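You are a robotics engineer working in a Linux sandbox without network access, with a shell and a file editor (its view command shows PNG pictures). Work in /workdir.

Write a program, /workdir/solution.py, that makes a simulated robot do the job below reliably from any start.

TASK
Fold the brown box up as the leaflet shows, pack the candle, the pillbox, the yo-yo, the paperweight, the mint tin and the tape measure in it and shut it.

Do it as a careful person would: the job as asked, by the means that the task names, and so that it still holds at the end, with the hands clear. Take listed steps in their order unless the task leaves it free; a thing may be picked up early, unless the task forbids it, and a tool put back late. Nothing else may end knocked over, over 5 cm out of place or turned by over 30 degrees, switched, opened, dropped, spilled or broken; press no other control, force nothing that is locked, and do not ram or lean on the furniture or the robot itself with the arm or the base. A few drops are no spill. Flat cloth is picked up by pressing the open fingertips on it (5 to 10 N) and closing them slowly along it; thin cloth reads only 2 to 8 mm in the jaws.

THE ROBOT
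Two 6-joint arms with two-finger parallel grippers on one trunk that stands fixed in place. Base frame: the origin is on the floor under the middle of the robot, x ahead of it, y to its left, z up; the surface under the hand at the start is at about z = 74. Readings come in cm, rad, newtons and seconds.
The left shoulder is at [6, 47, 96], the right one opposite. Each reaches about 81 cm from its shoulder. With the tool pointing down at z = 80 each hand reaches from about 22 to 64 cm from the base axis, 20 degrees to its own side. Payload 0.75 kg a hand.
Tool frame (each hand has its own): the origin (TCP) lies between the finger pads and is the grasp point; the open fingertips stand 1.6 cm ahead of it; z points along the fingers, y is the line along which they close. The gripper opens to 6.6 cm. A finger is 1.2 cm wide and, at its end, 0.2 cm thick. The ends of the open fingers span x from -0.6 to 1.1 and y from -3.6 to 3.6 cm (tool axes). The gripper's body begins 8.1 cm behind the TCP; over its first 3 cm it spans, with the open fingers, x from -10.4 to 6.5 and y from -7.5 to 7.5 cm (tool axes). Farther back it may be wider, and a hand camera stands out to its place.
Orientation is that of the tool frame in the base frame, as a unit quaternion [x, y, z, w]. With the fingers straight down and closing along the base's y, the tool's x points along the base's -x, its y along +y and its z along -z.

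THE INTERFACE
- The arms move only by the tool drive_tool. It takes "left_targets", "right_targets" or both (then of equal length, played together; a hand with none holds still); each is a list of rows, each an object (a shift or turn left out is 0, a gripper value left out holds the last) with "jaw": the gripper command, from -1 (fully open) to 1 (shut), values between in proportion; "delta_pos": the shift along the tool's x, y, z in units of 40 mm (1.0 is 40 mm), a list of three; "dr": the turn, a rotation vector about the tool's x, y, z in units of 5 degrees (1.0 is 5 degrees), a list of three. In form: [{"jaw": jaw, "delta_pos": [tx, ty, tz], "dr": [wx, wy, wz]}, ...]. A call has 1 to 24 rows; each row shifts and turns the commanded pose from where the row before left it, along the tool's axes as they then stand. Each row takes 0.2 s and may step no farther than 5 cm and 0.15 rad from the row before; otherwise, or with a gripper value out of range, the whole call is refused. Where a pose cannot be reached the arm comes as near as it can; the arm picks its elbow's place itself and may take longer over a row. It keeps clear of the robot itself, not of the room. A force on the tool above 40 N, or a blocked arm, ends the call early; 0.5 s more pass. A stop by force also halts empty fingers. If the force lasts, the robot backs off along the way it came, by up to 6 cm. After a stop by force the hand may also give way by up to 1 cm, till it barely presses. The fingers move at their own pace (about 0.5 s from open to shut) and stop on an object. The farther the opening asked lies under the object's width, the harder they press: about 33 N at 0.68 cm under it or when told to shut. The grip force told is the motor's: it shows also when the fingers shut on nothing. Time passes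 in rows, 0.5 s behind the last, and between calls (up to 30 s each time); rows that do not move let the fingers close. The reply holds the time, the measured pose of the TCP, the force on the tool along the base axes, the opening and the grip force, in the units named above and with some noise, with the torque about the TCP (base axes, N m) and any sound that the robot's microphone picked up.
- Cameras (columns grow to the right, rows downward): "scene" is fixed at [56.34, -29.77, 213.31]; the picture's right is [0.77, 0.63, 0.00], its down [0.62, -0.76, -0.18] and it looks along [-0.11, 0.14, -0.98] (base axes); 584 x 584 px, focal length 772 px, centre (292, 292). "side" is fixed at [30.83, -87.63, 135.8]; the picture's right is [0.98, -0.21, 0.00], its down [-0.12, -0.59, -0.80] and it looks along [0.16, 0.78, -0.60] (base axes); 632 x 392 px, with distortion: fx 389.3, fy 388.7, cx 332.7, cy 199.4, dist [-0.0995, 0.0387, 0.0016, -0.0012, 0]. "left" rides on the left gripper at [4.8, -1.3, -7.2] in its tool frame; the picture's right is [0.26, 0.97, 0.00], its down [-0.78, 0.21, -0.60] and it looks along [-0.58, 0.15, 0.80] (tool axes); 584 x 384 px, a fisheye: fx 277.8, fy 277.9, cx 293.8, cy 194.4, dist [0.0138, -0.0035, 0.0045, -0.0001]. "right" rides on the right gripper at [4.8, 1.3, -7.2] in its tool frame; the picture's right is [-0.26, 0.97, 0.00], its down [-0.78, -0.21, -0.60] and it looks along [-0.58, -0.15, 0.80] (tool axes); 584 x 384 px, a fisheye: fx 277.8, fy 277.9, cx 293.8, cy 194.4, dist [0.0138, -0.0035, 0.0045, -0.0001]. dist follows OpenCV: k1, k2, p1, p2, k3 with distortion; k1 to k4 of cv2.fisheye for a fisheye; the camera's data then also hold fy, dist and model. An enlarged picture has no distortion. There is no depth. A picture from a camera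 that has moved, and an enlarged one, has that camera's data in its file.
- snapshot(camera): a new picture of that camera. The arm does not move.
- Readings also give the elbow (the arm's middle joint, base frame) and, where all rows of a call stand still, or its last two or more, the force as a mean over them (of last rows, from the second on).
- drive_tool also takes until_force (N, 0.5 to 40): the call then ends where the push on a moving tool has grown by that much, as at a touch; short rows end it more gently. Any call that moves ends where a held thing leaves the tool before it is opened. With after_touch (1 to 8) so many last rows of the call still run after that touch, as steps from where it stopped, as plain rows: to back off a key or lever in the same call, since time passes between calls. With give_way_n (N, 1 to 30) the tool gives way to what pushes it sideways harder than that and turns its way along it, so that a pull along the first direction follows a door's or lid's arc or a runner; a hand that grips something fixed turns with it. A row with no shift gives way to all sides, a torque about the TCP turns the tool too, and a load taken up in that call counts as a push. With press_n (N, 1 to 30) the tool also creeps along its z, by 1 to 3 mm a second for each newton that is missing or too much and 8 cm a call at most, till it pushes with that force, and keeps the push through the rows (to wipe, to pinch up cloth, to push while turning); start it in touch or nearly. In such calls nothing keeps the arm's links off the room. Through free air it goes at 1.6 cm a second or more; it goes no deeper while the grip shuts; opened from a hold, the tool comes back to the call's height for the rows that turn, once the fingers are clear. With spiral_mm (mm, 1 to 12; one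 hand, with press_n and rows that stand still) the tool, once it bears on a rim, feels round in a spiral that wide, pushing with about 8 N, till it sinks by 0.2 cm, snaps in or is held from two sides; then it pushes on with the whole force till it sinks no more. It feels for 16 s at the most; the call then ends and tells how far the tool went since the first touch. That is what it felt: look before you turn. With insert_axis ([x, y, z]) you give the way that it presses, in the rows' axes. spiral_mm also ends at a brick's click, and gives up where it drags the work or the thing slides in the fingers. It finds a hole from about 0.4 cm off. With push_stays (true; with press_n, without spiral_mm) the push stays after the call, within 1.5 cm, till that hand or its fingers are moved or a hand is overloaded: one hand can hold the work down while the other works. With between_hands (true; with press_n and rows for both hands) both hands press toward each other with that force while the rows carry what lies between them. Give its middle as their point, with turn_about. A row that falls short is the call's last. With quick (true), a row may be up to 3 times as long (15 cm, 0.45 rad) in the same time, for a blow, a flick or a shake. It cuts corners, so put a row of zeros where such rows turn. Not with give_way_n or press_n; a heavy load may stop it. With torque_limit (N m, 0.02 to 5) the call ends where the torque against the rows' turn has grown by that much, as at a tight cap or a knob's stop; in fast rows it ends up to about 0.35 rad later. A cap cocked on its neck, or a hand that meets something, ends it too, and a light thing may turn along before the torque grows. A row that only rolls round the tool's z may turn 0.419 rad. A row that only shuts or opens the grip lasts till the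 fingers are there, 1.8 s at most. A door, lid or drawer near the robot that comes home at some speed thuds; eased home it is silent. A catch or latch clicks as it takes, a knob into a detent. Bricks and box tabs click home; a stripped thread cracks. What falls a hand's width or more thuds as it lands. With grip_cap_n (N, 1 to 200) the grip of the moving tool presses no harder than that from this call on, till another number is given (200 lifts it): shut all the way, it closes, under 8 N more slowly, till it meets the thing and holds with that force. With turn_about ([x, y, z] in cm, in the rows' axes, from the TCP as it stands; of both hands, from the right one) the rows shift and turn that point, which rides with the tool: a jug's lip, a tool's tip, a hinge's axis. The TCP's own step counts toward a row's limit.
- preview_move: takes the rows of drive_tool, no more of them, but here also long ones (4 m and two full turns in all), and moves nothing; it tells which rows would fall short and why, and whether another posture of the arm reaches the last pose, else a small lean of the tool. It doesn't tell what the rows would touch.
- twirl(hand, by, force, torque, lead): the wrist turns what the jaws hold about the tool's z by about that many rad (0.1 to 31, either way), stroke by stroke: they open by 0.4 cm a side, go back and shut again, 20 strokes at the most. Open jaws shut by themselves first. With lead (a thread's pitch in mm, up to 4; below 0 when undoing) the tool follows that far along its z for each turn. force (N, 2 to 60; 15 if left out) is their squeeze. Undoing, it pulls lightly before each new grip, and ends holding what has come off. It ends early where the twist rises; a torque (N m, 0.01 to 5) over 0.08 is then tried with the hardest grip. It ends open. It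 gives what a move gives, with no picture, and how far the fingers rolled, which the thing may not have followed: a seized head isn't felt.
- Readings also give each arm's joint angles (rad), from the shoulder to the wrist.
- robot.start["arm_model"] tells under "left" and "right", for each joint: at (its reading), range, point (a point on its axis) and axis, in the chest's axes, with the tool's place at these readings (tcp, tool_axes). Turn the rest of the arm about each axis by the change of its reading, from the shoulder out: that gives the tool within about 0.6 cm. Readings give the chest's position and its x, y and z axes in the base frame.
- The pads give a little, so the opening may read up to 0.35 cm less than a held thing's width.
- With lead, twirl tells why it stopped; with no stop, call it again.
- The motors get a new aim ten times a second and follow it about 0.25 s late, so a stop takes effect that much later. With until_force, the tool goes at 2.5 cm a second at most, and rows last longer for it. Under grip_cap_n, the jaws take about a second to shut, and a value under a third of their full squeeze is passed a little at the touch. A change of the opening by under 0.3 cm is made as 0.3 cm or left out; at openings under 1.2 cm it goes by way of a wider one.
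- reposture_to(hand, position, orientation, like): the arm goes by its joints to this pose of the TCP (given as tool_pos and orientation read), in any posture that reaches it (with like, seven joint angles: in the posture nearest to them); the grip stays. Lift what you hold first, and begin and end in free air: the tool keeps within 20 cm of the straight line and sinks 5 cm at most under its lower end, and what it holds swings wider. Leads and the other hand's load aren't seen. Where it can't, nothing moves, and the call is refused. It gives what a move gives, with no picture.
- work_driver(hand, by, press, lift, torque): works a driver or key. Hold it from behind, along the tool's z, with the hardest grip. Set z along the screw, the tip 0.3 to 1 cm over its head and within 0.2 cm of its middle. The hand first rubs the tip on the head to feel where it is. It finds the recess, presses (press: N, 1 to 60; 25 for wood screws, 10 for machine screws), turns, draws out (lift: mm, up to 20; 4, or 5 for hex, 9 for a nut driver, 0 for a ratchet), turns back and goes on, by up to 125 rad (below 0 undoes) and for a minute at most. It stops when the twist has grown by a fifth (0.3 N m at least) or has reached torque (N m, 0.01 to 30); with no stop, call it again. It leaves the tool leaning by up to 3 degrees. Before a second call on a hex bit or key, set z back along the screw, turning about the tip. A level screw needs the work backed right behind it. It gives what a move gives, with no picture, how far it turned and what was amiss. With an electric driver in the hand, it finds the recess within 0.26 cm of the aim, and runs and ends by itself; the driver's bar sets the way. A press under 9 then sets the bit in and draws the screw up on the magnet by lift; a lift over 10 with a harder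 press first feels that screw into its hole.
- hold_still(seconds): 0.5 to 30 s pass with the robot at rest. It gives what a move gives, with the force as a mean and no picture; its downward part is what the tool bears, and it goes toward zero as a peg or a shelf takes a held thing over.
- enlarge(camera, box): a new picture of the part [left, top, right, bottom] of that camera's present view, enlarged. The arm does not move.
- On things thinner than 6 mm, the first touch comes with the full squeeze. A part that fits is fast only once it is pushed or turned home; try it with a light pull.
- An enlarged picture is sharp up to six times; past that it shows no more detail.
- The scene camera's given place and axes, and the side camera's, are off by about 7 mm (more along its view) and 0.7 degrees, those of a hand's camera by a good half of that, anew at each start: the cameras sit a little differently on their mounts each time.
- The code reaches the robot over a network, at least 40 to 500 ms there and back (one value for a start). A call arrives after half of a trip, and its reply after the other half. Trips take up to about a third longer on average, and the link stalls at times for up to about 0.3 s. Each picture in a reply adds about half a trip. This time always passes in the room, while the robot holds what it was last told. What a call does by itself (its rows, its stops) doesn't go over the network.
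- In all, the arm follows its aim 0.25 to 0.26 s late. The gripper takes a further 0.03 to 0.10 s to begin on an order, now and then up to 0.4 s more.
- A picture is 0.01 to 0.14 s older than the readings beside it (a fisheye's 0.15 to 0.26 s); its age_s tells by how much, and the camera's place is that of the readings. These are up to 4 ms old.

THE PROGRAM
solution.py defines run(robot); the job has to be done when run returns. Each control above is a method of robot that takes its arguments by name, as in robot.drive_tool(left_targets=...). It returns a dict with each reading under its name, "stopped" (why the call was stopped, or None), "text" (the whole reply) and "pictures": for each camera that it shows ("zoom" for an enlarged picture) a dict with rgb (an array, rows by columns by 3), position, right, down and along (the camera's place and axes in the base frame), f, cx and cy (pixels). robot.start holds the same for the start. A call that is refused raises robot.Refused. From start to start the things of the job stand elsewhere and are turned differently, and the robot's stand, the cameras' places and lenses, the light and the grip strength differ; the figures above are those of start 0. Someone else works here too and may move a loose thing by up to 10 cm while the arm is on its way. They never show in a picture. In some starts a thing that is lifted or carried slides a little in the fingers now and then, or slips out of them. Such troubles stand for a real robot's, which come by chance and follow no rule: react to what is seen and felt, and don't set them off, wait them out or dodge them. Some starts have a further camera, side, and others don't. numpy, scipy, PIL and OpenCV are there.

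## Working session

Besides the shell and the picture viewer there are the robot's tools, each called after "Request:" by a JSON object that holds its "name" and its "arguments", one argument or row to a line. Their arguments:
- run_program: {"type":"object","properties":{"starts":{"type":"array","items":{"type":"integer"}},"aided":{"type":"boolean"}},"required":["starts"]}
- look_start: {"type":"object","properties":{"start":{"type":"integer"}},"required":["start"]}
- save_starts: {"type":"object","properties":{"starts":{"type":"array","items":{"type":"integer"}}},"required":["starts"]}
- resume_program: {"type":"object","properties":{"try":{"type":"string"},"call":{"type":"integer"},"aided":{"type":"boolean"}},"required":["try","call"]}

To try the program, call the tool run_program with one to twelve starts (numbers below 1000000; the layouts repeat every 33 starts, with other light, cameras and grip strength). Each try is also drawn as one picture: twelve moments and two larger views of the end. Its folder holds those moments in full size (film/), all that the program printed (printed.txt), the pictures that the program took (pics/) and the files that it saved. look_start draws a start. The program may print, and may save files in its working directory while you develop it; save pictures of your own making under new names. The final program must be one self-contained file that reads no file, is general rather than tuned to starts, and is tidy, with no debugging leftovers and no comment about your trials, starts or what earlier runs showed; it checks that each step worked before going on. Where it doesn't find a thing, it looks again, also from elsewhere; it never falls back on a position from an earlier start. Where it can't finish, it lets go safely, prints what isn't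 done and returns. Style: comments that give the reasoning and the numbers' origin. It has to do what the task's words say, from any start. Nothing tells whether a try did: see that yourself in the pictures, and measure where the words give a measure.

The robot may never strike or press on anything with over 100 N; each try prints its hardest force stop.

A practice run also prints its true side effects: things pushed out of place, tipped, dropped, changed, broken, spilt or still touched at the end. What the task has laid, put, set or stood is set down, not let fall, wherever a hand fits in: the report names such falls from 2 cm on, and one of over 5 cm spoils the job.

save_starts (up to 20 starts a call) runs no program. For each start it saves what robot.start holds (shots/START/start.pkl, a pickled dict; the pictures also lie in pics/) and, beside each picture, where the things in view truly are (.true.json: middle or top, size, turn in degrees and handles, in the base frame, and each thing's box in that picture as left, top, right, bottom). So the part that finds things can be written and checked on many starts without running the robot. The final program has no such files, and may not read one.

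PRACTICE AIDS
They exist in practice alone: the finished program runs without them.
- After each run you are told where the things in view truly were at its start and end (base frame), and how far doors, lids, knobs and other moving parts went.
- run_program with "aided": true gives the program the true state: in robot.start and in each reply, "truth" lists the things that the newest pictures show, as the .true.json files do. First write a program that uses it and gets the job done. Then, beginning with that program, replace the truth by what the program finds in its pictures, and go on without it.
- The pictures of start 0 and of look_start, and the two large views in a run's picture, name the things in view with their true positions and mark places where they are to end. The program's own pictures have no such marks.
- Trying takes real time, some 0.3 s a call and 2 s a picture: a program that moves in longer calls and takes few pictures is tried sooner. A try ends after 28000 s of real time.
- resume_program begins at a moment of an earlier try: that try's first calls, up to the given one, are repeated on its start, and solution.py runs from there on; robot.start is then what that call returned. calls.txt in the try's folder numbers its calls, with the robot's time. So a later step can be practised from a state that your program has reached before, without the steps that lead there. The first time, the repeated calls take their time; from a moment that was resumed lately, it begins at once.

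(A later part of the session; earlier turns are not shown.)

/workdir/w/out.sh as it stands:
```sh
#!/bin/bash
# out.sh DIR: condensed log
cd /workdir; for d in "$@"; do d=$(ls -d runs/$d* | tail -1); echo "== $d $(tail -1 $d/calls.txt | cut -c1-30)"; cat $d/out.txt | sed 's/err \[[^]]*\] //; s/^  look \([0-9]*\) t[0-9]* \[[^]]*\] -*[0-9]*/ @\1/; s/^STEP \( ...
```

Request:
{"name": "run_program", "arguments": {
  "starts": [9,17,1,4,12,19],
  "aided": true
}}

```text
start 9: the program ran to its end; ended at 965 s after 552 calls; force stops 1, the hardest at 40 N; side effects: none; picture: runs/072_start9/film.png
truly, at the start (base frame, cm): brown box middle [41.6, -8.2, 74.1], turned 150.0 degrees; candle middle [41.6, 26.7, 76.2], turned -88.0 degrees; brown box inside top [41.5, -8.3, 74.3], turned 150.0 degrees; pillbox middle [42.0, 17.7, 75.8], turned -88.0 degrees; yo-yo middle [50.6, 27.0, 76.2], turned -88.0 degrees; paperweight middle [51.0, 18.0, 75.9], turned -88.0 degrees; mint tin middle [59.6, 27.3, 75.7], turned -88.0 degrees; tape measure middle [59.7, 18.3, 75.7], turned -88.0 degrees; brown box right side middle [30.9, -1.9, 74.1], turned to 0.0 degrees (shut 90.0, open 0.0); brown box right back ear middle [25.4, -11.3, 74.1], turned to 0.0 degrees (shut 90.0, open 0.0); brown box right front ear middle [36.6, 7.7, 74.1], turned to -0.0 degrees (shut 90.0, open 0.0); brown box back wall middle [36.0, -17.6, 74.1], turned to -0.0 degrees (shut 90.0, open 0.0); brown box front wall middle [47.1, 1.2, 74.1], turned to -0.0 degrees (shut 90.0, open 0.0); brown box wall top middle [48.4, 3.4, 74.1], turned to -0.0 degrees (shut 90.0, open 0.0); brown box right lid wing middle [20.8, -21.0, 74.1], turned to 0.0 degrees (shut 90.0, open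 0.0); brown box inner wall middle [49.7, 5.6, 74.1], turned to 0.0 degrees (shut 90.0, open 0.0)
truly, at the end (base frame, cm): brown box middle [39.8, -10.1, 74.1], turned -171.0 degrees; candle middle [41.6, 26.7, 76.2], turned -88.0 degrees; brown box inside top [39.8, -10.2, 74.3], turned -171.0 degrees; pillbox middle [42.0, 17.7, 75.8], turned -88.0 degrees; yo-yo middle [50.6, 27.0, 76.2], turned -88.0 degrees; paperweight middle [51.0, 18.1, 75.9], turned -88.0 degrees; mint tin middle [59.6, 27.4, 75.7], turned -88.0 degrees; tape measure middle [59.7, 18.4, 75.7], turned -88.0 degrees; brown box lid flap middle [44.9, -40.9, 74.2], turned to 0.4 degrees (shut 90.0, open 0.0); brown box right lid wing middle [32.1, -33.3, 74.2], turned to 0.1 degrees (shut 90.0, open 0.0); brown box lid middle [43.3, -31.1, 74.2], turned to -0.1 degrees (shut 90.0, open 0.0); brown box inner wall middle [37.9, 1.2, 80.3], turned to 51.8 degrees (shut 90.0, open 0.0); blue kit board middle [50.8, 22.6, 74.4], turned -88.0 degrees; brown box wall top middle [37.9, 1.5, 77.9], turned to 2.8 degrees (shut 90.0, open 0.0); brown box left lid wing middle [54.6, -29.5, 74.2], turned to 0.2 degrees (shut 90.0, open 0.0); yellow t-shirt middle [62.1, -63.1, 77.8], its own corners (two of the hem, then the upper outer ends) [[52.5, -66.3, 74.7], [61.7, -66.6, 74.5], [69.0, -70.3, 74.8], [58.7, -53.6, 74.5]], the middle of its top edge [71.6, -59.1, 75.5], 23% lying open
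truly, parts that move: brown box right side turns from 90 (shut) to 0 (open) degrees: 0 at the start, 0 to 146.6 on the way, 79 at the end; brown box right back ear turns from 90 (shut) to 0 (open) degrees: 0 at the start, -27.9 to 125.7 on the way, 62.9 at the end; brown box right front ear turns from 90 (shut) to 0 (open) degrees: -0 at the start, -27.9 to 124.2 on the way, 78.3 at the end; brown box back wall turns from 90 (shut) to 0 (open) degrees: -0 at the start, -1.2 to 0.4 on the way, 0.1 at the end; brown box front wall turns from 90 (shut) to 0 (open) degrees: -0 at the start, -0.1 to 91.6 on the way, 50.3 at the end; brown box wall top turns from 90 (shut) to 0 (open) degrees: -0 at the start, -0.6 to 15.6 on the way, 2.8 at the end; brown box right lid wing turns from 90 (shut) to 0 (open) degrees: 0 at the start, 0 to 0.1 on the way, 0.1 at the end; brown box inner wall turns from 90 (shut) to 0 (open) degrees: 0 at the start, 0 to 88.5 on the way, 51.8 at the end

start 17: the program ran to its end; ended at 1126 s after 589 calls; force stops 0; side effects: none; picture: runs/072_start17/film.png
truly, at the start (base frame, cm): brown box middle [44.5, -6.4, 74.1], turned 171.0 degrees; candle middle [41.1, 40.5, 76.2], turned 176.0 degrees; brown box inside top [44.4, -6.5, 74.3], turned 171.0 degrees; pillbox middle [32.1, 41.1, 75.8], turned 176.0 degrees; yo-yo middle [40.5, 31.5, 76.2], turned 176.0 degrees; paperweight middle [31.6, 32.1, 75.9], turned 176.0 degrees; mint tin middle [40.0, 22.5, 75.7], turned 176.0 degrees; tape measure middle [31.0, 23.3, 75.7], turned 176.0 degrees; brown box right front ear middle [33.9, 6.6, 74.1], turned to -0.0 degrees (shut 90.0, open 0.0); brown box right side middle [32.2, -4.5, 74.1], turned to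 0.0 degrees (shut 90.0, open 0.0); brown box front wall middle [46.1, 4.4, 74.1], turned to -0.0 degrees (shut 90.0, open 0.0); brown box wall top middle [46.5, 7.0, 74.1], turned to -0.0 degrees (shut 90.0, open 0.0); brown box inner wall middle [46.9, 9.5, 74.1], turned to 0.0 degrees (shut 90.0, open 0.0); blue kit board middle [36.1, 31.8, 74.4], turned 176.0 degrees; brown box right back ear middle [30.6, -15.2, 74.1], turned to 0.0 degrees (shut 90.0, open 0.0); brown box back wall middle [42.8, -17.2, 74.1], turned to -0.0 degrees (shut 90.0, open 0.0)
truly, at the end (base frame, cm): brown box middle [41.5, -9.8, 74.2], turned 176.0 degrees; candle middle [41.1, 40.5, 76.2], turned 176.0 degrees; brown box inside top [41.5, -10.0, 74.3], turned 176.0 degrees; pillbox middle [32.1, 41.1, 75.8], turned 176.0 degrees; yo-yo middle [40.5, 31.5, 76.2], turned 176.0 degrees; paperweight middle [31.6, 32.1, 75.9], turned 176.0 degrees; mint tin middle [40.0, 22.5, 75.7], turned 176.0 degrees; tape measure middle [31.0, 23.3, 75.7], turned 176.0 degrees; brown box lid flap middle [39.3, -41.1, 74.2], turned to 0.1 degrees (shut 90.0, open 0.0); brown box lid middle [40.0, -31.1, 74.1], turned to 0.2 degrees (shut 90.0, open 0.0); blue kit board middle [36.1, 31.8, 74.4], turned 176.0 degrees; brown box right lid wing middle [28.6, -30.6, 74.2], turned to 0.3 degrees (shut 90.0, open 0.0); brown box left lid wing middle [51.4, -32.2, 74.2], turned to 0.1 degrees (shut 90.0, open 0.0); brown box right back ear middle [32.7, -18.7, 76.7], turned to 63.5 degrees (shut 90.0, open 0.0); brown box back wall middle [40.8, -20.7, 74.2], turned to -0.3 degrees (shut 90.0, open 0.0); brown box left back ear middle [49.2, -19.9, 76.8], turned to 62.6 degrees (shut 90.0, open 0.0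)
truly, parts that move: brown box right front ear turns from 90 (shut) to 0 (open) degrees: -0 at the start, -28.3 to 132.5 on the way, 82 at the end; brown box right side turns from 90 (shut) to 0 (open) degrees: 0 at the start, 0 to 146.6 on the way, 83.6 at the end; brown box front wall turns from 90 (shut) to 0 (open) degrees: -0 at the start, -0.1 to 91.5 on the way, 50.6 at the end; brown box wall top turns from 90 (shut) to 0 (open) degrees: -0 at the start, -0.5 to 15.9 on the way, 2.6 at the end; brown box inner wall turns from 90 (shut) to 0 (open) degrees: 0 at the start, -0.1 to 104 on the way, 55 at the end; brown box right back ear turns from 90 (shut) to 0 (open) degrees: 0 at the start, -28.2 to 127.1 on the way, 63.5 at the end; brown box back wall turns from 90 (shut) to 0 (open) degrees: -0 at the start, -0.7 to 0.2 on the way, -0.3 at the end; brown box lid turns from 90 (shut) to 0 (open) degrees: 0 at the start, -0.2 to 0.2 on the way, 0.2 at the end

start 1: the program ran to its end; ended at 1750 s after 1011 calls; force stops 0; side effects: none; picture: runs/072_start1/film.png
truly, at the start (base frame, cm): brown box middle [44.0, -12.8, 74.1], turned 177.0 degrees; candle middle [52.3, 16.7, 76.2], turned 95.0 degrees; brown box inside top [43.9, -13.0, 74.3], turned 177.0 degrees; pillbox middle [51.5, 25.7, 75.8], turned 95.0 degrees; yo-yo middle [43.3, 15.9, 76.2], turned 95.0 degrees; paperweight middle [42.5, 24.9, 75.9], turned 95.0 degrees; mint tin middle [34.3, 15.1, 75.7], turned 95.0 degrees; tape measure middle [33.8, 24.1, 75.7], turned 95.0 degrees; brown box right front ear middle [32.2, -1.0, 74.1], turned to -0.0 degrees (shut 90.0, open 0.0); brown box right side middle [31.6, -12.1, 74.1], turned to 0.0 degrees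 (shut 90.0, open 0.0); blue kit board middle [42.9, 20.4, 74.4], turned 95.0 degrees; brown box front wall middle [44.6, -1.9, 74.1], turned to -0.0 degrees (shut 90.0, open 0.0); brown box wall top middle [44.7, 0.7, 74.1], turned to -0.0 degrees (shut 90.0, open 0.0); brown box right back ear middle [30.9, -23.0, 74.1], turned to 0.0 degrees (shut 90.0, open 0.0); brown box inner wall middle [44.9, 3.2, 74.1], turned to 0.0 degrees (shut 90.0, open 0.0); brown box back wall middle [43.3, -23.7, 74.1], turned to -0.0 degrees (shut 90.0, open 0.0)
truly, at the end (base frame, cm): brown box middle [36.4, -10.6, 74.1], turned -173.0 degrees; candle middle [36.6, -14.8, 75.6], turned 103.0 degrees; brown box inside top [36.5, -10.8, 74.3], turned -173.0 degrees; pillbox middle [29.3, -8.5, 75.2], turned 88.0 degrees; yo-yo middle [35.2, -8.1, 75.6], turned 88.0 degrees; paperweight middle [31.0, -14.4, 75.3], turned 127.0 degrees; mint tin middle [42.9, -13.2, 75.1], turned 97.0 degrees; tape measure middle [41.4, -7.3, 75.2], turned 87.0 degrees; blue kit board middle [42.9, 20.4, 74.4], turned 95.0 degrees; brown box wall top middle [35.4, -2.4, 78.7], turned to 81.0 degrees (shut 90.0, open 0.0); brown box front wall middle [35.4, -2.0, 76.4], turned to 89.4 degrees (shut 90.0, open 0.0); brown box right front ear middle [28.1, -3.3, 76.4], turned to 89.6 degrees (shut 90.0, open 0.0); brown box inner wall middle [35.4, -2.7, 76.5], turned to 98.0 degrees (shut 90.0, open 0.0); brown box lid flap middle [35.5, -3.2, 76.9], turned to 87.1 degrees (shut 90.0, open 0.0); brown box back wall middle [37.5, -19.3, 76.4], turned to 87.2 degrees (shut 90.0, open 0.0); brown box left front ear middle [42.7, -1.5, 76.4], turned to 89.6 degrees (shut 90.0, open 0.0)
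truly, parts that move: brown box right front ear turns from 90 (shut) to 0 (open) degrees: -0 at the start, -23.1 to 132.2 on the way, 89.6 at the end; brown box right side turns from 90 (shut) to 0 (open) degrees: 0 at the start, 0 to 147 on the way, 89.1 at the end; brown box front wall turns from 90 (shut) to 0 (open) degrees: -0 at the start, -0.1 to 90.6 on the way, 89.4 at the end; brown box wall top turns from 90 (shut) to 0 (open) degrees: -0 at the start, -0 to 98.2 on the way, 81 at the end; brown box right back ear turns from 90 (shut) to 0 (open) degrees: 0 at the start, -23.3 to 172 on the way, 89.3 at the end; brown box inner wall turns from 90 (shut) to 0 (open) degrees: 0 at the start, -0.9 to 108.3 on the way, 98 at the end; brown box back wall turns from 90 (shut) to 0 (open) degrees: -0 at the start, -0.8 to 90.7 on the way, 87.2 at the end; brown box lid flap turns from 90 (shut) to 0 (open) degrees: 0 at the start, 0 to 127.3 on the way, 87.1 at the end

start 4: the program ran to its end; ended at 873 s after 515 calls; force stops 1, the hardest at 40 N; side effects: none; picture: runs/072_start4/film.png
truly, at the start (base frame, cm): brown box middle [40.2, -18.7, 74.1], turned -160.0 degrees; candle middle [33.9, 16.7, 76.2], turned -84.0 degrees; brown box inside top [40.3, -18.9, 74.3], turned -160.0 degrees; pillbox middle [34.9, 7.7, 75.8], turned -84.0 degrees; yo-yo middle [42.9, 17.6, 76.2], turned -84.0 degrees; paperweight middle [43.9, 8.7, 75.9], turned -84.0 degrees; mint tin middle [51.8, 18.6, 75.7], turned -84.0 degrees; tape measure middle [52.6, 9.6, 75.7], turned -84.0 degrees; blue kit board middle [43.4, 13.2, 74.4], turned -84.0 degrees; brown box inner wall middle [34.9, -3.6, 74.1], turned to 0.0 degrees (shut 90.0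, open 0.0); brown box left front ear middle [48.2, -4.1, 74.1], turned to -0.0 degrees (shut 90.0, open 0.0); brown box wall top middle [35.7, -6.0, 74.1], turned to -0.0 degrees (shut 90.0, open 0.0); brown box front wall middle [36.6, -8.5, 74.1], turned to -0.0 degrees (shut 90.0, open 0.0); brown box right front ear middle [24.8, -12.4, 74.1], turned to -0.0 degrees (shut 90.0, open 0.0); brown box right side middle [28.5, -22.9, 74.1], turned to 0.0 degrees (shut 90.0, open 0.0); brown box left side middle [51.9, -14.6, 74.1], turned to 0.0 degrees (shut 90.0, open 0.0)
truly, at the end (base frame, cm): brown box middle [40.9, -11.7, 74.2], turned -177.0 degrees; candle middle [33.9, 16.7, 76.2], turned -84.0 degrees; brown box inside top [40.9, -11.9, 74.3], turned -177.0 degrees; pillbox middle [34.9, 7.7, 75.8], turned -84.0 degrees; yo-yo middle [42.9, 17.6, 76.2], turned -84.0 degrees; paperweight middle [43.9, 8.7, 75.9], turned -84.0 degrees; mint tin middle [51.8, 18.6, 75.7], turned -84.0 degrees; tape measure middle [52.6, 9.6, 75.7], turned -84.0 degrees; brown box right back ear middle [33.2, -21.7, 76.7], turned to 63.0 degrees (shut 90.0, open 0.0); brown box right side middle [30.4, -12.3, 76.4], turned to 82.3 degrees (shut 90.0, open 0.0); brown box right lid wing middle [30.8, -34.0, 74.2], turned to 0.2 degrees (shut 90.0, open 0.0); brown box back wall middle [41.5, -22.6, 74.2], turned to 0.0 degrees (shut 90.0, open 0.0); brown box lid middle [42.1, -33.0, 74.2], turned to -0.0 degrees (shut 90.0, open 0.0); blue kit board middle [43.4, 13.2, 74.4], turned -84.0 degrees; brown box right front ear middle [32.7, -3.4, 76.8], turned to 80.9 degrees (shut 90.0, open 0.0); brown box left back ear middle [49.7, -20.6, 76.8], turned to 63.8 degrees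 (shut 90.0, open 0.0)
truly, parts that move: brown box inner wall turns from 90 (shut) to 0 (open) degrees: 0 at the start, 0 to 105.5 on the way, 54.2 at the end; brown box left front ear turns from 90 (shut) to 0 (open) degrees: -0 at the start, -7.2 to 125.1 on the way, 78.5 at the end; brown box wall top turns from 90 (shut) to 0 (open) degrees: -0 at the start, -0.2 to 13.6 on the way, 1.5 at the end; brown box front wall turns from 90 (shut) to 0 (open) degrees: -0 at the start, -0.1 to 91.4 on the way, 50.3 at the end; brown box right front ear turns from 90 (shut) to 0 (open) degrees: -0 at the start, -30.9 to 130.7 on the way, 80.9 at the end; brown box right side turns from 90 (shut) to 0 (open) degrees: 0 at the start, 0 to 147.2 on the way, 82.3 at the end; brown box left side turns from 90 (shut) to 0 (open) degrees: 0 at the start, 0 to 139.3 on the way, 79.3 at the end; brown box back wall turns from 90 (shut) to 0 (open) degrees: -0 at the start, -1.1 to 0.2 on the way, 0 at the end

start 12: the program ran to its end; ended at 922 s after 546 calls; force stops 1, the hardest at 40 N; side effects: none; picture: runs/072_start12/film.png
truly, at the start (base frame, cm): brown box middle [41.3, -26.9, 74.1], turned -163.0 degrees; candle middle [43.1, 12.7, 76.2], turned -81.0 degrees; brown box inside top [41.3, -27.1, 74.3], turned -163.0 degrees; pillbox middle [44.6, 3.8, 75.8], turned -81.0 degrees; yo-yo middle [52.0, 14.1, 76.2], turned -81.0 degrees; paperweight middle [53.4, 5.3, 75.9], turned -81.0 degrees; mint tin middle [60.8, 15.6, 75.7], turned -81.0 degrees; tape measure middle [62.1, 6.7, 75.7], turned -81.0 degrees; brown box left side middle [53.1, -23.2, 74.1], turned to 0.0 degrees (shut 90.0, open 0.0); brown box back wall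 middle [44.6, -37.3, 74.1], turned to -0.0 degrees (shut 90.0, open 0.0); brown box front wall middle [38.0, -16.5, 74.1], turned to -0.0 degrees (shut 90.0, open 0.0); blue kit board middle [52.7, 9.7, 74.4], turned -81.0 degrees; brown box left back ear middle [56.4, -33.6, 74.1], turned to 0.0 degrees (shut 90.0, open 0.0); brown box wall top middle [37.2, -14.0, 74.1], turned to -0.0 degrees (shut 90.0, open 0.0); brown box right side middle [29.4, -30.6, 74.1], turned to 0.0 degrees (shut 90.0, open 0.0); brown box left front ear middle [49.8, -12.5, 74.1], turned to -0.0 degrees (shut 90.0, open 0.0)
truly, at the end (base frame, cm): brown box middle [37.2, -14.3, 74.2], turned -175.0 degrees; candle middle [43.4, 14.7, 76.2], turned -85.0 degrees; brown box inside top [37.2, -14.5, 74.3], turned -175.0 degrees; pillbox middle [44.2, 5.7, 75.8], turned -85.0 degrees; yo-yo middle [52.4, 15.5, 76.2], turned -85.0 degrees; paperweight middle [53.2, 6.6, 75.9], turned -85.0 degrees; mint tin middle [61.3, 16.3, 75.7], turned -85.0 degrees; tape measure middle [61.9, 7.4, 75.7], turned -85.0 degrees; brown box left lid wing middle [50.5, -34.8, 74.6], turned to 13.4 degrees (shut 90.0, open 0.0); brown box lid middle [39.2, -35.6, 74.1], turned to 0.0 degrees (shut 90.0, open 0.0); brown box left back ear middle [45.9, -23.0, 76.4], turned to 62.9 degrees (shut 90.0, open 0.0); brown box lid flap middle [40.1, -45.5, 74.2], turned to 0.2 degrees (shut 90.0, open 0.0); brown box back wall middle [38.2, -25.2, 74.2], turned to -0.0 degrees (shut 90.0, open 0.0); brown box right lid wing middle [27.8, -37.0, 74.2], turned to 0.7 degrees (shut 90.0, open 0.0); brown box right back ear middle [30.2, -24.5, 76.4], turned to 63.7 degrees (shut 90.0, open 0.0); brown box left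 side middle [47.3, -13.4, 76.4], turned to 89.7 degrees (shut 90.0, open 0.0)
truly, parts that move: brown box left side turns from 90 (shut) to 0 (open) degrees: 0 at the start, 0 to 145.5 on the way, 89.7 at the end; brown box back wall turns from 90 (shut) to 0 (open) degrees: -0 at the start, -1 to 0.7 on the way, -0 at the end; brown box front wall turns from 90 (shut) to 0 (open) degrees: -0 at the start, -0.5 to 92.9 on the way, 89.4 at the end; brown box left back ear turns from 90 (shut) to 0 (open) degrees: 0 at the start, -21.2 to 127.5 on the way, 62.9 at the end; brown box wall top turns from 90 (shut) to 0 (open) degrees: -0 at the start, -0.1 to 98.5 on the way, 80.6 at the end; brown box right side turns from 90 (shut) to 0 (open) degrees: 0 at the start, 0 to 145.5 on the way, 88.9 at the end; brown box left front ear turns from 90 (shut) to 0 (open) degrees: -0 at the start, -20.9 to 127.6 on the way, 90 at the end; brown box right lid wing turns from 90 (shut) to 0 (open) degrees: 0 at the start, 0 to 0.7 on the way, 0.7 at the end

start 19: the program ran to its end; ended at 1120 s after 618 calls; force stops 1, the hardest at 40 N; side effects: none; picture: runs/072_start19/film.png
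truly, at the start (base frame, cm): brown box middle [43.5, -23.3, 74.1], turned -172.0 degrees; candle middle [46.6, 24.4, 76.2], turned 172.0 degrees; brown box inside top [43.6, -23.5, 74.3], turned -172.0 degrees; pillbox middle [37.6, 25.6, 75.8], turned 172.0 degrees; yo-yo middle [45.4, 15.5, 76.2], turned 172.0 degrees; paperweight middle [36.4, 16.7, 75.9], turned 172.0 degrees; mint tin middle [44.2, 6.6, 75.7], turned 172.0 degrees; tape measure middle [35.3, 8.0, 75.7], turned 172.0 degrees; brown box right front ear middle [29.7, -14.0, 74.1], turned to -0.0 degrees (shut 90.0, open 0.0); blue kit board middle [40.9, 16.1, 74.4], turned 172.0 degrees; brown box front wall middle [42.0, -12.5, 74.1], turned to -0.0 degrees (shut 90.0, open 0.0); brown box wall top middle [41.6, -10.0, 74.1], turned to -0.0 degrees (shut 90.0, open 0.0); brown box inner wall middle [41.3, -7.5, 74.1], turned to 0.0 degrees (shut 90.0, open 0.0); brown box right side middle [31.3, -25.1, 74.1], turned to 0.0 degrees (shut 90.0, open 0.0); brown box left front ear middle [54.2, -10.5, 74.1], turned to -0.0 degrees (shut 90.0, open 0.0); brown box right back ear middle [32.8, -35.9, 74.1], turned to 0.0 degrees (shut 90.0, open 0.0)
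truly, at the end (base frame, cm): brown box middle [42.7, -11.5, 74.2], turned -176.0 degrees; candle middle [46.6, 24.6, 76.2], turned 173.0 degrees; brown box inside top [42.8, -11.6, 74.3], turned -176.0 degrees; pillbox middle [37.7, 25.7, 75.8], turned 173.0 degrees; yo-yo middle [45.5, 15.6, 76.2], turned 173.0 degrees; paperweight middle [36.5, 16.8, 75.9], turned 173.0 degrees; mint tin middle [44.3, 6.7, 75.7], turned 173.0 degrees; tape measure middle [35.4, 8.1, 75.7], turned 173.0 degrees; brown box lid flap middle [44.7, -42.7, 74.2], turned to 0.1 degrees (shut 90.0, open 0.0); blue kit board middle [41.0, 16.2, 74.4], turned 173.0 degrees; brown box right lid wing middle [32.7, -33.8, 74.2], turned to 0.2 degrees (shut 90.0, open 0.0); brown box lid middle [44.1, -32.7, 74.2], turned to -0.0 degrees (shut 90.0, open 0.0); brown box left lid wing middle [55.5, -32.3, 74.2], turned to 0.1 degrees (shut 90.0, open 0.0); brown box inner wall middle [42.0, 0.0, 80.3], turned to 50.1 degrees (shut 90.0, open 0.0); brown box right back ear middle [35.1, -21.4, 76.7], turned to 63.6 degrees (shut 90.0, open 0.0); brown box wall top middle [42.0, 0.2, 77.9], turned to 0.8 degrees (shut 90.0, open 0.0)
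truly, parts that move: brown box right front ear turns from 90 (shut) to 0 (open) degrees: -0 at the start, -26.4 to 132.3 on the way, 80.3 at the end; brown box front wall turns from 90 (shut) to 0 (open) degrees: -0 at the start, -0.8 to 91.9 on the way, 50.8 at the end; brown box wall top turns from 90 (shut) to 0 (open) degrees: -0 at the start, -0.3 to 13.8 on the way, 0.8 at the end; brown box inner wall turns from 90 (shut) to 0 (open) degrees: 0 at the start, 0 to 87.7 on the way, 50.1 at the end; brown box right side turns from 90 (shut) to 0 (open) degrees: 0 at the start, 0 to 145.5 on the way, 81.3 at the end; brown box left front ear turns from 90 (shut) to 0 (open) degrees: -0 at the start, -9.1 to 122.5 on the way, 78.3 at the end; brown box right back ear turns from 90 (shut) to 0 (open) degrees: 0 at the start, -26.4 to 126.1 on the way, 63.6 at the end; brown box right lid wing turns from 90 (shut) to 0 (open) degrees: 0 at the start, 0 to 0.2 on the way, 0.2 at the end
```

```bash
cd /workdir; W=150 w/out.sh 072_start9 072_start17 072_start4 072_start12 072_start19 072_start1
```

```text
== runs/072_start9 552 964.7 s snapshot
cal right 7 [ 0.03 -0.37 0.22 4.68 0.42 1.98] [ 0.56 0.02 -0.46] t 43.0;cal left 14 [-0.3 -0.49 0.57 1.37 -1.22 2.01] [-0.22 -0.19 0.44] t 81.9
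76 folding the far side:; @99 fs9; @120 fs34;Stopped (the force on the tool passed its limit at 40 N); looking again.; @144 fs78 fbe0/-5
144 folding the near side:; @166 fbe0/-5 ns0; @188 fbe0/-5 ns20/19; @208 fbe0/-6 ns33; @231 fbe0/-6 ns78 nfe0/-8
231 turning the near front ear in:; @253 fbe0/-6 ns75 nfe58/61
253 turning the near back ear in:; carry to [ 44. -22.] -28.0; @265 fbe0/-6 nfe62; @285 fbe0/-6 ns63 nbe62
285 turning the far back ear in:; way r (24, -1) 1.6; @306 fs72 fbe59/64
306 turning the far front ear in:; way r (20, -1) 0.7; @328 fs78 ffe63 fbe63/64
328 folding the wall top:; carry to [ 38. -12.] 12.0; @361 T9/-0 I0/15; @382 T16 I0/25
382 raising the front wall:; way l (-26, 8) 2.2; @404 F30 T36 I0/26 fs74; way l (-26, 8) 2.3; @424 F34 I0/26
424 rolling the inner wall into its slots:; carry to [ 38. -12.] 12.0; @436 F30 T38/1 I0/26 fs79 ffe74; way l -12 0.8;Stopped (the inner wall does not go down); looking again.; @461 F36 T60/2 I0/45 ns78 nfe76; carry to [ 39. -10.] 8.0; @473 T56/2 I0/45 ffe78;Stopped (the inner wall does not go down); looking again.; @499 F34 T64/2 I0/47;Stopped (the inner wall does not go down); looking again.; @525 F40 T62/3 I0/51;Stopped (the inner wall does not go down); looking again.; @552 F42 T60/3 I0/52;Giving up: rolling the inner wall into its slots does not take. Not done: rolling the inner wall into its slots, folding the far wing, folding the nea;
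== runs/072_start17 589 1125.5 s snapshot
cal right 8 [ 0.01 -0. 0.05 -1.71 -0.92 1.6 ] [ 0.43 -0.17 -0.33] t 54.8;cal left 16 [-0.41 -0.34 0.16 2.2 -2.59 -0.13] [ 0.57 -0.16 -0.29] t 102.1
78 folding the near side:; carry to [ 41. -10.] -12.0; @115 ns20; way r (1, -10) 2.3; @137 ns39; way r (1, -10) 1.5; @162 ns78 nfe0/-9 nbe0/-9
162 folding the far side:; carry to [ 42. -12.] -12.0; @174 nbe0/-9; @193 fs6 nbe0/-9; @216 fs16 nbe0/-9; @238 fs45 nbe0/-9; @260 fs75 nfe0/-9; @281 fs80 nfe0/-9
281 turning the near front ear in:; carry to [ 40. -12.] -8.0; @293 nbe0/-9; @313 ns78 nfe68 nbe0/-9
313 turning the near back ear in:; way r (24, -1) 1.1; @334 ns80 nbe63/64
334 turning the far back ear in:; way r (20, -1) 2.0; @355 fs74 fbe63/63
355 turning the far front ear in:; carry to [ 37. -16.] -8.0; @367 fs80; way r (20, 1) 1.1; @388 fs69 ffe63
388 folding the wall top:; @409 T14; @428 T20
428 raising the front wall:; way l (-40, 0) 2.7; @449 F54 T0 ffe66 ns74
449 rolling the inner wall into its slots:; carry to [ 41. -11.] -4.0; @461 F48 fs80 ffe79; way l -12 1.2;Stopped (the inner wall does not go down); looking again.; @489 F42 T52 ns82 nfe79; way l -12 0.3;Stopped (the inner wall does not go down); looking again.; @518 F48 T48 nfe83; carry to [ 42. -10.] -4.0; way l -6 0.6;Stopped (the inner wall does not go down); looking again.; @562 F44 T62 ffe87 nfe84; way l -12 2.2;Stopped (the inner wall does not go down); looking again.; @589 F46 T58;Giving up: rolling the inner wall into its slots does not take. Not done: rolling the inner wall into its slots, folding the far wing, folding the nea;
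== runs/072_start4 515 872.9 s snapshot
cal right 8 [ 0.02 0.32 -0.6 0.83 -1.42 -1.92] [ 0.46 -0.15 -0.32] t 30.7; carry to [ 40. -17.] 16.0;cal left 16 [-0.13 0.58 -0.55 -2.94 2.05 -0.24] [ 0.48 -0.25 -0.53] t 91.7
86 folding the near side:;Stopped (the force on the tool passed its limit at 40 N); looking again.; @110 ns24/25; @135 ns81/83 nfe0/-10 nbe0/-10
135 folding the far side:; way r (-1, 45) 0.1; @157 fs15 nfe0/-10 nbe0/-10; @178 fs40 nfe0/-10 nbe0/-10; @203 fs81 nfe0/-10 nbe0/-10
203 turning the near front ear in:; carry to [ 41. -17.] -16.0; @215 nfe0/-10 nbe0/-10; @235 ns78/79 nfe64/65 nbe0/-10
235 turning the near back ear in:; way r (24, -1) 1.2; @253 ns78/80 nbe63/64
253 turning the far back ear in:; way r (24, -1) 3.7; @274 fs74 fbe64/64
274 turning the far front ear in:; carry to [ 36. -22.] 0.0; @286 fs80 nbe66; @307 fs69 ffe62
307 folding the wall top:; @329 T12; @348 T16
348 raising the front wall:; carry to [ 36. -22.] 4.0; @360 T24 I0/24 fs81; way l (-40, 0) 1.2; @381 F36 T30 fs70 ffe70 ns72
381 rolling the inner wall into its slots:; carry to [ 41. -11.] 4.0; @394 T22 fs81; way l -12 1.0;Stopped (the inner wall does not go down); looking again.; @419 F44 T46 ns82/82 nfe78/80; way l -12 0.6;Stopped (the inner wall does not go down); looking again.; @447 F46 T52; way l -12 0.2;Stopped (the inner wall does not go down); looking again.; @475 F42 T60; carry to [ 41. -11.] 4.0; @488 T56; way l -12 1.5;Stopped (the inner wall does not go down); looking again.; @515 F32 T70;Giving up: rolling the inner wall into its slots does not take. Not done: rolling the inner wall into its slots, folding the far wing, folding the nea;
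== runs/072_start12 546 921.6 s drive_tool
cal right 8 [ 0.02 -0.05 0.12 -2.68 3.74 2.76] [0.08 0.2 0.32] t 39.0; carry to [ 35. -19.] 28.0; carry to [ 36. -20.] 16.0; carry to [ 36. -20.] 16.0;cal left 16 [ 0.64 -0.46 0.18 1.02 -0.82 1.4 ] [ 0.36 -0.29 -0.21] t 141.5
114 folding the far side:; @136 fs6; @158 fs39; @180 fs86
180 folding the near side:; carry to [ 42. -24.] -24.0; @192 fbe0/-7;Stopped (the force on the tool passed its limit at 40 N); looking again.; @213 fbe0/-7 ns10; @236 fbe0/-7 ns36; @258 ns78/80 nfe0/-8 nbe0/-8
258 turning the near front ear in:; way r (20, 1) 1.0; @279 ns76/78 nfe51/51 nbe0/-8; way r (20, 1) 1.0; @300 ns68/68 nfe64/64 nbe0/-8
300 turning the near back ear in:; @321 ns63/63 nbe63/64
321 turning the far back ear in:; way r (24, -1) 2.8; @343 fs75 fbe63/64
343 turning the far front ear in:; way r (20, 1) 0.0; @366 fs72 ffe62
366 folding the wall top:; @387 T15/11; @404 T18/15 nbe60/64
404 raising the front wall:; carry to [ 35. -19.] -8.0; @416 fs84; way l (-40, 0) 0.8; @438 F32 T34 fs76 ffe68; way l (-40, 0) 0.8; @458 F38
458 rolling the inner wall into its slots:; carry to [ 37. -14.] 4.0; @470 T30/16 I0/4 fs85 ffe82 nfe70 nbe63; carry to [ 37. -14.] 4.0; @482 T29/16 I0/4; way l -12 -0.0; way l (10, -1) 1.8; 516 click, click; @527 F90
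527 folding the far wing:; way r (-1, 40) 0.5; 542 ["right hand out of reach, approached as far as the arm can: row 6 (row 6: the arm can't take that pose from this posture; short by 0.4 cm and 0.;Stopped (the right hand fell short); looking again.; 545 ["right hand out of reach, approached as far as the arm can: row 3 (row 3: the arm can't take that pose from this posture; short by 0.4 cm and 0.;Giving up: the right hand fell short. Not done: folding the far wing, folding the near wing, folding the tuck, squaring the back ears, raising the bac; 546 ["right hand out of reach, approached as far as the arm can: row 1 (row 1: the arm can't take that pose from this posture; short by 2.6 cm and 0.; handling of the above exception, another exception occurred:
Traceback (most recent call last):; File "solution.py", line 2553, in run; try: Dev(robot).run(); ~~~~~~~~~~~~~~^^; File "solution.py", line 2425, in run; arm.back_off(); ~~~~~~~~~~~~^^; File "solution.py", line 454, in back_off; self.unload(rise=0.3 + abs(here.R[2, 1])); ~~~~~~~~~~~^^^^^^^^^^^^^^^^^^^^^^^^^^^^^^; File "solution.py", line 441, in unload; self.follow([self.goal.shifted(rise * UP)] * 2); ~~~~~~~~~~~^^^^^^^^^^^^^^^^^^^^^^^^^^^^^^^^^^^^; File "solution.py", line 343, in follow; row = self.send(rows[first:first + 24], quick); File "solution.py", line 2453, in send; try: return _send(self, rows, quick); ~~~~~^^^^^^^^^^^^^^^^^^^; File "solution.py", line 358, in send; raise Snag(f"the {self.hand} hand fell short");<run_path>.Snag: the right hand fell short

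== runs/072_start19 618 1119.7 s snapshot
cal right 7 [ 0.02 0.22 -0.58 2.33 -0.85 2.78] [-0.21 0.18 -0.28] t 42.8; carry to [ 42. -17.] 32.0; carry to [ 43. -18.] 24.0; carry to [ 43. -18.] 24.0;cal left 14 [-0.52 -0.25 -0.07 0.67 -0.3 1.29] [-0.1 0.25 0.18] t 163.1
120 folding the near side:;Stopped (the force on the tool passed its limit at 40 N); looking again.; @144 ns9/13; way r (1, -10) 1.3; @165 ns33/34; way r (1, -18) 1.3; @185 ns78/82 nfe0/-8 nbe0/-8
185 folding the far side:; carry to [ 46. -19.] -12.0; @196 nfe0/-8 nbe0/-8; @218 fs10 nbe0/-8; @239 fs40 nbe0/-8; @265 fs76 nfe0/-8; @285 fs78 nfe0/-8
285 turning the near front ear in:; way r (20, 1) 0.7; @307 ns68 nfe68
307 turning the near back ear in:; carry to [ 42. -23.] -8.0; @319 nbe0/-8; way r (24, -1) 1.6; @337 ns80 nbe62/64
337 turning the far back ear in:; way r (24, -1) 3.8; @358 fs75 fbe62/63
358 turning the far front ear in:; way r (20, 1) 0.2; @380 fs69 ffe60
380 folding the wall top:; @402 T12 nbe60/64; @422 T15; @443 T34
443 raising the front wall:; carry to [ 41. -21.] 12.0; @455 fs78; way l (-40, 0) 0.4; @476 F30 fs72 ns70; way l (-40, 0) 0.3; @500 F36
500 rolling the inner wall into its slots:; carry to [ 41. -11.] 4.0; @513 F30 T34/1 I0/33 fs78 ffe70; way l -12 1.3;Stopped (the inner wall does not go down); looking again.; @538 F42 T48/1 I0/41 ffe76 ns80 nfe80; way l -12 1.1;Stopped (the inner wall does not go down); looking again.; @565 F38 T60/0 I0/48; way l -12 0.7;Stopped (the inner wall does not go down); looking again.; @591 F32 T70/2 I0/50 nbe60/64; way l -12 0.1;Stopped (the inner wall does not go down); looking again.; @618 F32 T70/1 I0/50 nbe60/64;Giving up: rolling the inner wall into its slots does not take. Not done: rolling the inner wall into its slots, folding the far wing, folding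 the nea;
== runs/072_start19 618 1119.7 s snapshot
cal right 7 [ 0.02 0.22 -0.58 2.33 -0.85 2.78] [-0.21 0.18 -0.28] t 42.8; carry to [ 42. -17.] 32.0; carry to [ 43. -18.] 24.0; carry to [ 43. -18.] 24.0;cal left 14 [-0.52 -0.25 -0.07 0.67 -0.3 1.29] [-0.1 0.25 0.18] t 163.1
120 folding the near side:;Stopped (the force on the tool passed its limit at 40 N); looking again.; @144 ns9/13; way r (1, -10) 1.3; @165 ns33/34; way r (1, -18) 1.3; @185 ns78/82 nfe0/-8 nbe0/-8
185 folding the far side:; carry to [ 46. -19.] -12.0; @196 nfe0/-8 nbe0/-8; @218 fs10 nbe0/-8; @239 fs40 nbe0/-8; @265 fs76 nfe0/-8; @285 fs78 nfe0/-8
285 turning the near front ear in:; way r (20, 1) 0.7; @307 ns68 nfe68
307 turning the near back ear in:; carry to [ 42. -23.] -8.0; @319 nbe0/-8; way r (24, -1) 1.6; @337 ns80 nbe62/64
337 turning the far back ear in:; way r (24, -1) 3.8; @358 fs75 fbe62/63
358 turning the far front ear in:; way r (20, 1) 0.2; @380 fs69 ffe60
380 folding the wall top:; @402 T12 nbe60/64; @422 T15; @443 T34
443 raising the front wall:; carry to [ 41. -21.] 12.0; @455 fs78; way l (-40, 0) 0.4; @476 F30 fs72 ns70; way l (-40, 0) 0.3; @500 F36
500 rolling the inner wall into its slots:; carry to [ 41. -11.] 4.0; @513 F30 T34/1 I0/33 fs78 ffe70; way l -12 1.3;Stopped (the inner wall does not go down); looking again.; @538 F42 T48/1 I0/41 ffe76 ns80 nfe80; way l -12 1.1;Stopped (the inner wall does not go down); looking again.; @565 F38 T60/0 I0/48; way l -12 0.7;Stopped (the inner wall does not go down); looking again.; @591 F32 T70/2 I0/50 nbe60/64; way l -12 0.1;Stopped (the inner wall does not go down); looking again.; @618 F32 T70/1 I0/50 nbe60/64;Giving up: rolling the inner wall into its slots does not take. Not done: rolling the inner wall into its slots, folding the far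 wing, folding the nea;
```

```bash
cd /workdir; W=100 w/out.sh 072_start1/ 071_start15 071_start4 070_start1 069_start0 | grep -e "==" -e "side:" -e "wall top" -e "wing:" -e "tuck:" -e "front wall" -e "rolling" | cut -c1-330; diff w/s_bak11a/g_steps.py s/g_steps.py | head -60
```

```text
== runs/072_start1/trace.txt 
== runs/071_start15 1032 1761.7 s snapshot
118 folding the far side:; carry to [ 45. -18.] -8.0; 139 ['right hand out of reach, approached as far as the arm can: row 1 (row 1: joint 2 at its end (;Stopped (the right hand fell short); looking again.; @147 fs0; 155 ['right hand out of reach, approached as far as the arm can: row 2 (row 2: joint 2 at its end (;Stopped (the 
244 folding the near side:;Stopped (the force on the tool passed its limit at 40 N); looking again.; @265 fbe0/-7 ns6; @284 fbe0/-7 ns38; @307 fbe0/-7 ns81 nbe0/-11
412 folding the wall top:; @434 T21
434 raising the front wall:; carry to [ 40. -21.] 8.0; @445 fs80; way l (-40, 0) 0.3; @466 F28 T40 fs72 ffe68; way l (-40, 0) 0.2; @487 F36 T36
487 rolling the inner wall into its slots:; carry to [ 41. -11.] 4.0; @499 T30/18 fs80 ffe75; way l -12 0.9; way l (10, -1) 1.8; 526 click, click; @536 F90
536 folding the far wing:; @557 fw16/22; @580 fw92/90
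580 folding the near wing:; @599 T85/81 nw27/29; @620 T85/81 nw92/94
620 folding the tuck:; @639 T85/81 K21/27; @658 T85/81 K70/72
== runs/071_start4 1093 1898.5 s snapshot
87 folding the far side:; way r (-1, 45) 0.2; @107 fs20; @128 fs40; @148 fs80
148 folding the near side:;Stopped (the force on the tool passed its limit at 40 N); looking again.; @170 ns16; @189 ns39/40; @212 fbe0/-9 ns82/84 nfe0/-12 nbe0/-12
315 folding the wall top:; @335 T12 fbe64; @353 T16
353 raising the front wall:; way l (-40, -8) 0.1; @376 F32 T32 ns74 nfe67; way l (-40, -8) 0.0; @399 F38 ffe69
399 rolling the inner wall into its slots:; carry to [ 41. -11.] 4.0; @411 T26 fs81 ffe77 nfe66/67; way l -12 0.6; way l (10, -1) 1.5; 442 click, click; @451 F90
451 folding the far wing:; @471 fw20; @496 fw78; @519 fw93
519 folding the near wing:; @537 nw26/31; @557 nw92/93
557 folding the tuck:; @578 K27/28; @600 K74/75
== runs/070_start1 581 945.0 s snapshot
92 folding the far side:; @113 fs18; @134 fs45; @155 fs76; @175 fs81
175 folding the near side:; carry to [ 41. -13.] 0.0; @207 ns27; @230 ns84 nbe0/-24
323 folding the wall top:; @343 T15; @362 T15 nbe55/63; @379 T30 nbe63
379 raising the front wall:; way l (-40, 0) 2.6; @398 F32 T34 fs74 ns70 nfe68; way l (-40, 0) 2.7; @418 F38 ffe66
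418 rolling the inner wall into its slots:; carry to [ 41. -11.] 4.0; @430 T30/23 fs79 ffe74; way l -12 1.1; way l (10, -1) 1.9; 461 click, click; @471 F90
471 folding the far wing:; @492 fw21/28; @513 fw93/91
513 folding the near wing:; @528 nw3/1;Stopped (the force on the tool passed its limit at 40 N); looking again.; @547 nw30/30;Stopped (the force on the tool passed its limit at 40 N); looking again.;Giving up: the box is not to be seen. Not done: folding the near wing, folding the tuck, squaring th;
== runs/069_start0 911 1566.3 s snapshot
109,110c109
<         foot = flap.hinge + flap.out * (flap.length + 0.45) - UP * CARD / 2
<         level = -np.degrees(CARD / width) - 0.5     # one tip on the table and one on the card
---
>         middle = flap.hinge + flap.out * (flap.length + 0.45 - width / 2) - UP * CARD / 2
112,113c111,114
<         def standing(height, roll):
<             return straddle_outer(foot + UP * height, flap.out, roll, width, sign, width)
---
>         def standing(roll, gap, height=0.0):
>             """On the outer fingertip, which is on the table, or on the inner one, which is on the card."""
>             inner = middle - flap.out * cos(roll) * gap / 2 + UP * (height + max(-sin(roll) * gap, CARD))
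>             return straddle(inner, flap.out, roll, gap, sign)
115,116c116,117
<         job.hover(arm, standing(0, -6))
<         arm.line(job.world(standing(0.6, -6)))
---
>         job.hover(arm, standing(-6, width).opened(width))
>         arm.line(job.world(standing(-6, width, 0.6)))
118c119
<         arm.line(job.world(standing(-0.1, -6)), step=0.4)
---
>         arm.line(job.world(standing(-6, width, -0.1)), step=0.4)
120,121c121,122
<         arm.line(job.world(standing(0, level)))
<         arm.bear(26)
---
>         arm.line(job.world(standing(-4, width)))
>         arm.bear(25)
123,125c124,131
<         seam = foot - flap.out * (held + width) / 2 + UP * CARD
<         arm.follow(job.world(straddle(seam + UP * 0.2 * max(sin(roll), 0), flap.out, roll, held, sign))
<                    for roll in np.linspace(level, top, 8)[1:])
---
>         # Both tips bear at about -3 degrees. The hand rolls slowly through that, for only then can the outer
>         # tip slide up to the edge; a moment later it would pass over it.
>         arm.follow(job.world(standing(roll, held)) for roll in np.arange(-3.4, 2, 0.6))
>         held = arm.read("width")
>         seam = middle - flap.out * held / 2 + UP * CARD
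>         arm.ease_off()
>         arm.follow(job.world(straddle(seam + UP * 0.2 * sin(roll), flap.out, roll, held, sign))
>                    for roll in np.linspace(2, top, 9)[1:])
570,572c576,582
<         slopes = self.SWING[:, :2].sum(1)
<         start = [np.interp(min(back + lid, 120), slopes, column) for column in self.SWING.T[2:]]
<         keys = [(back, lid, *start)] + [(b, max(k, lid), *rest) for b, k, *rest in self.SWING if b + k > back + lid]
---
>         if lid > 25:
>             # A creased lid would bend before the back wall rose and jam its wings on the ears, so the
>             # fingertips push at the corner first.
>             keys = [(back, lid, 0.6, 55, 1.2), (self.BACK, lid, 0.6, 55, 1.2), self.SWING[-1]]
>         else:
>             start = [np.interp(back + lid, self.SWING[:, :2].sum(1), column) for column in self.SWING.T[2:]]
>             keys = [(back, lid, *start)] + [(b, max(k, lid), *rest) for b, k, *rest in self.SWING if b + k > back + lid]
574c584
<                  for row in blend([a, b], int((sum(b[:2]) - sum(a[:2])) / 5) + 2)[1:]]
---
>                  for row in blend([a, b], int(abs(np.subtract(b, a)) @ (0.2, 0.2, 0, 0, 1)) + 2)[1:]]
607c617,618
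<         arm.follow(job.world(self.nest(lid, self.TUCK, sign)) for lid in np.arange(73, 82))tail: cannot open 'runs/072_start1/trace.txt/calls.txt' for reading: Not a directory
cat: runs/072_start1/trace.txt/out.txt: Not a directory
```

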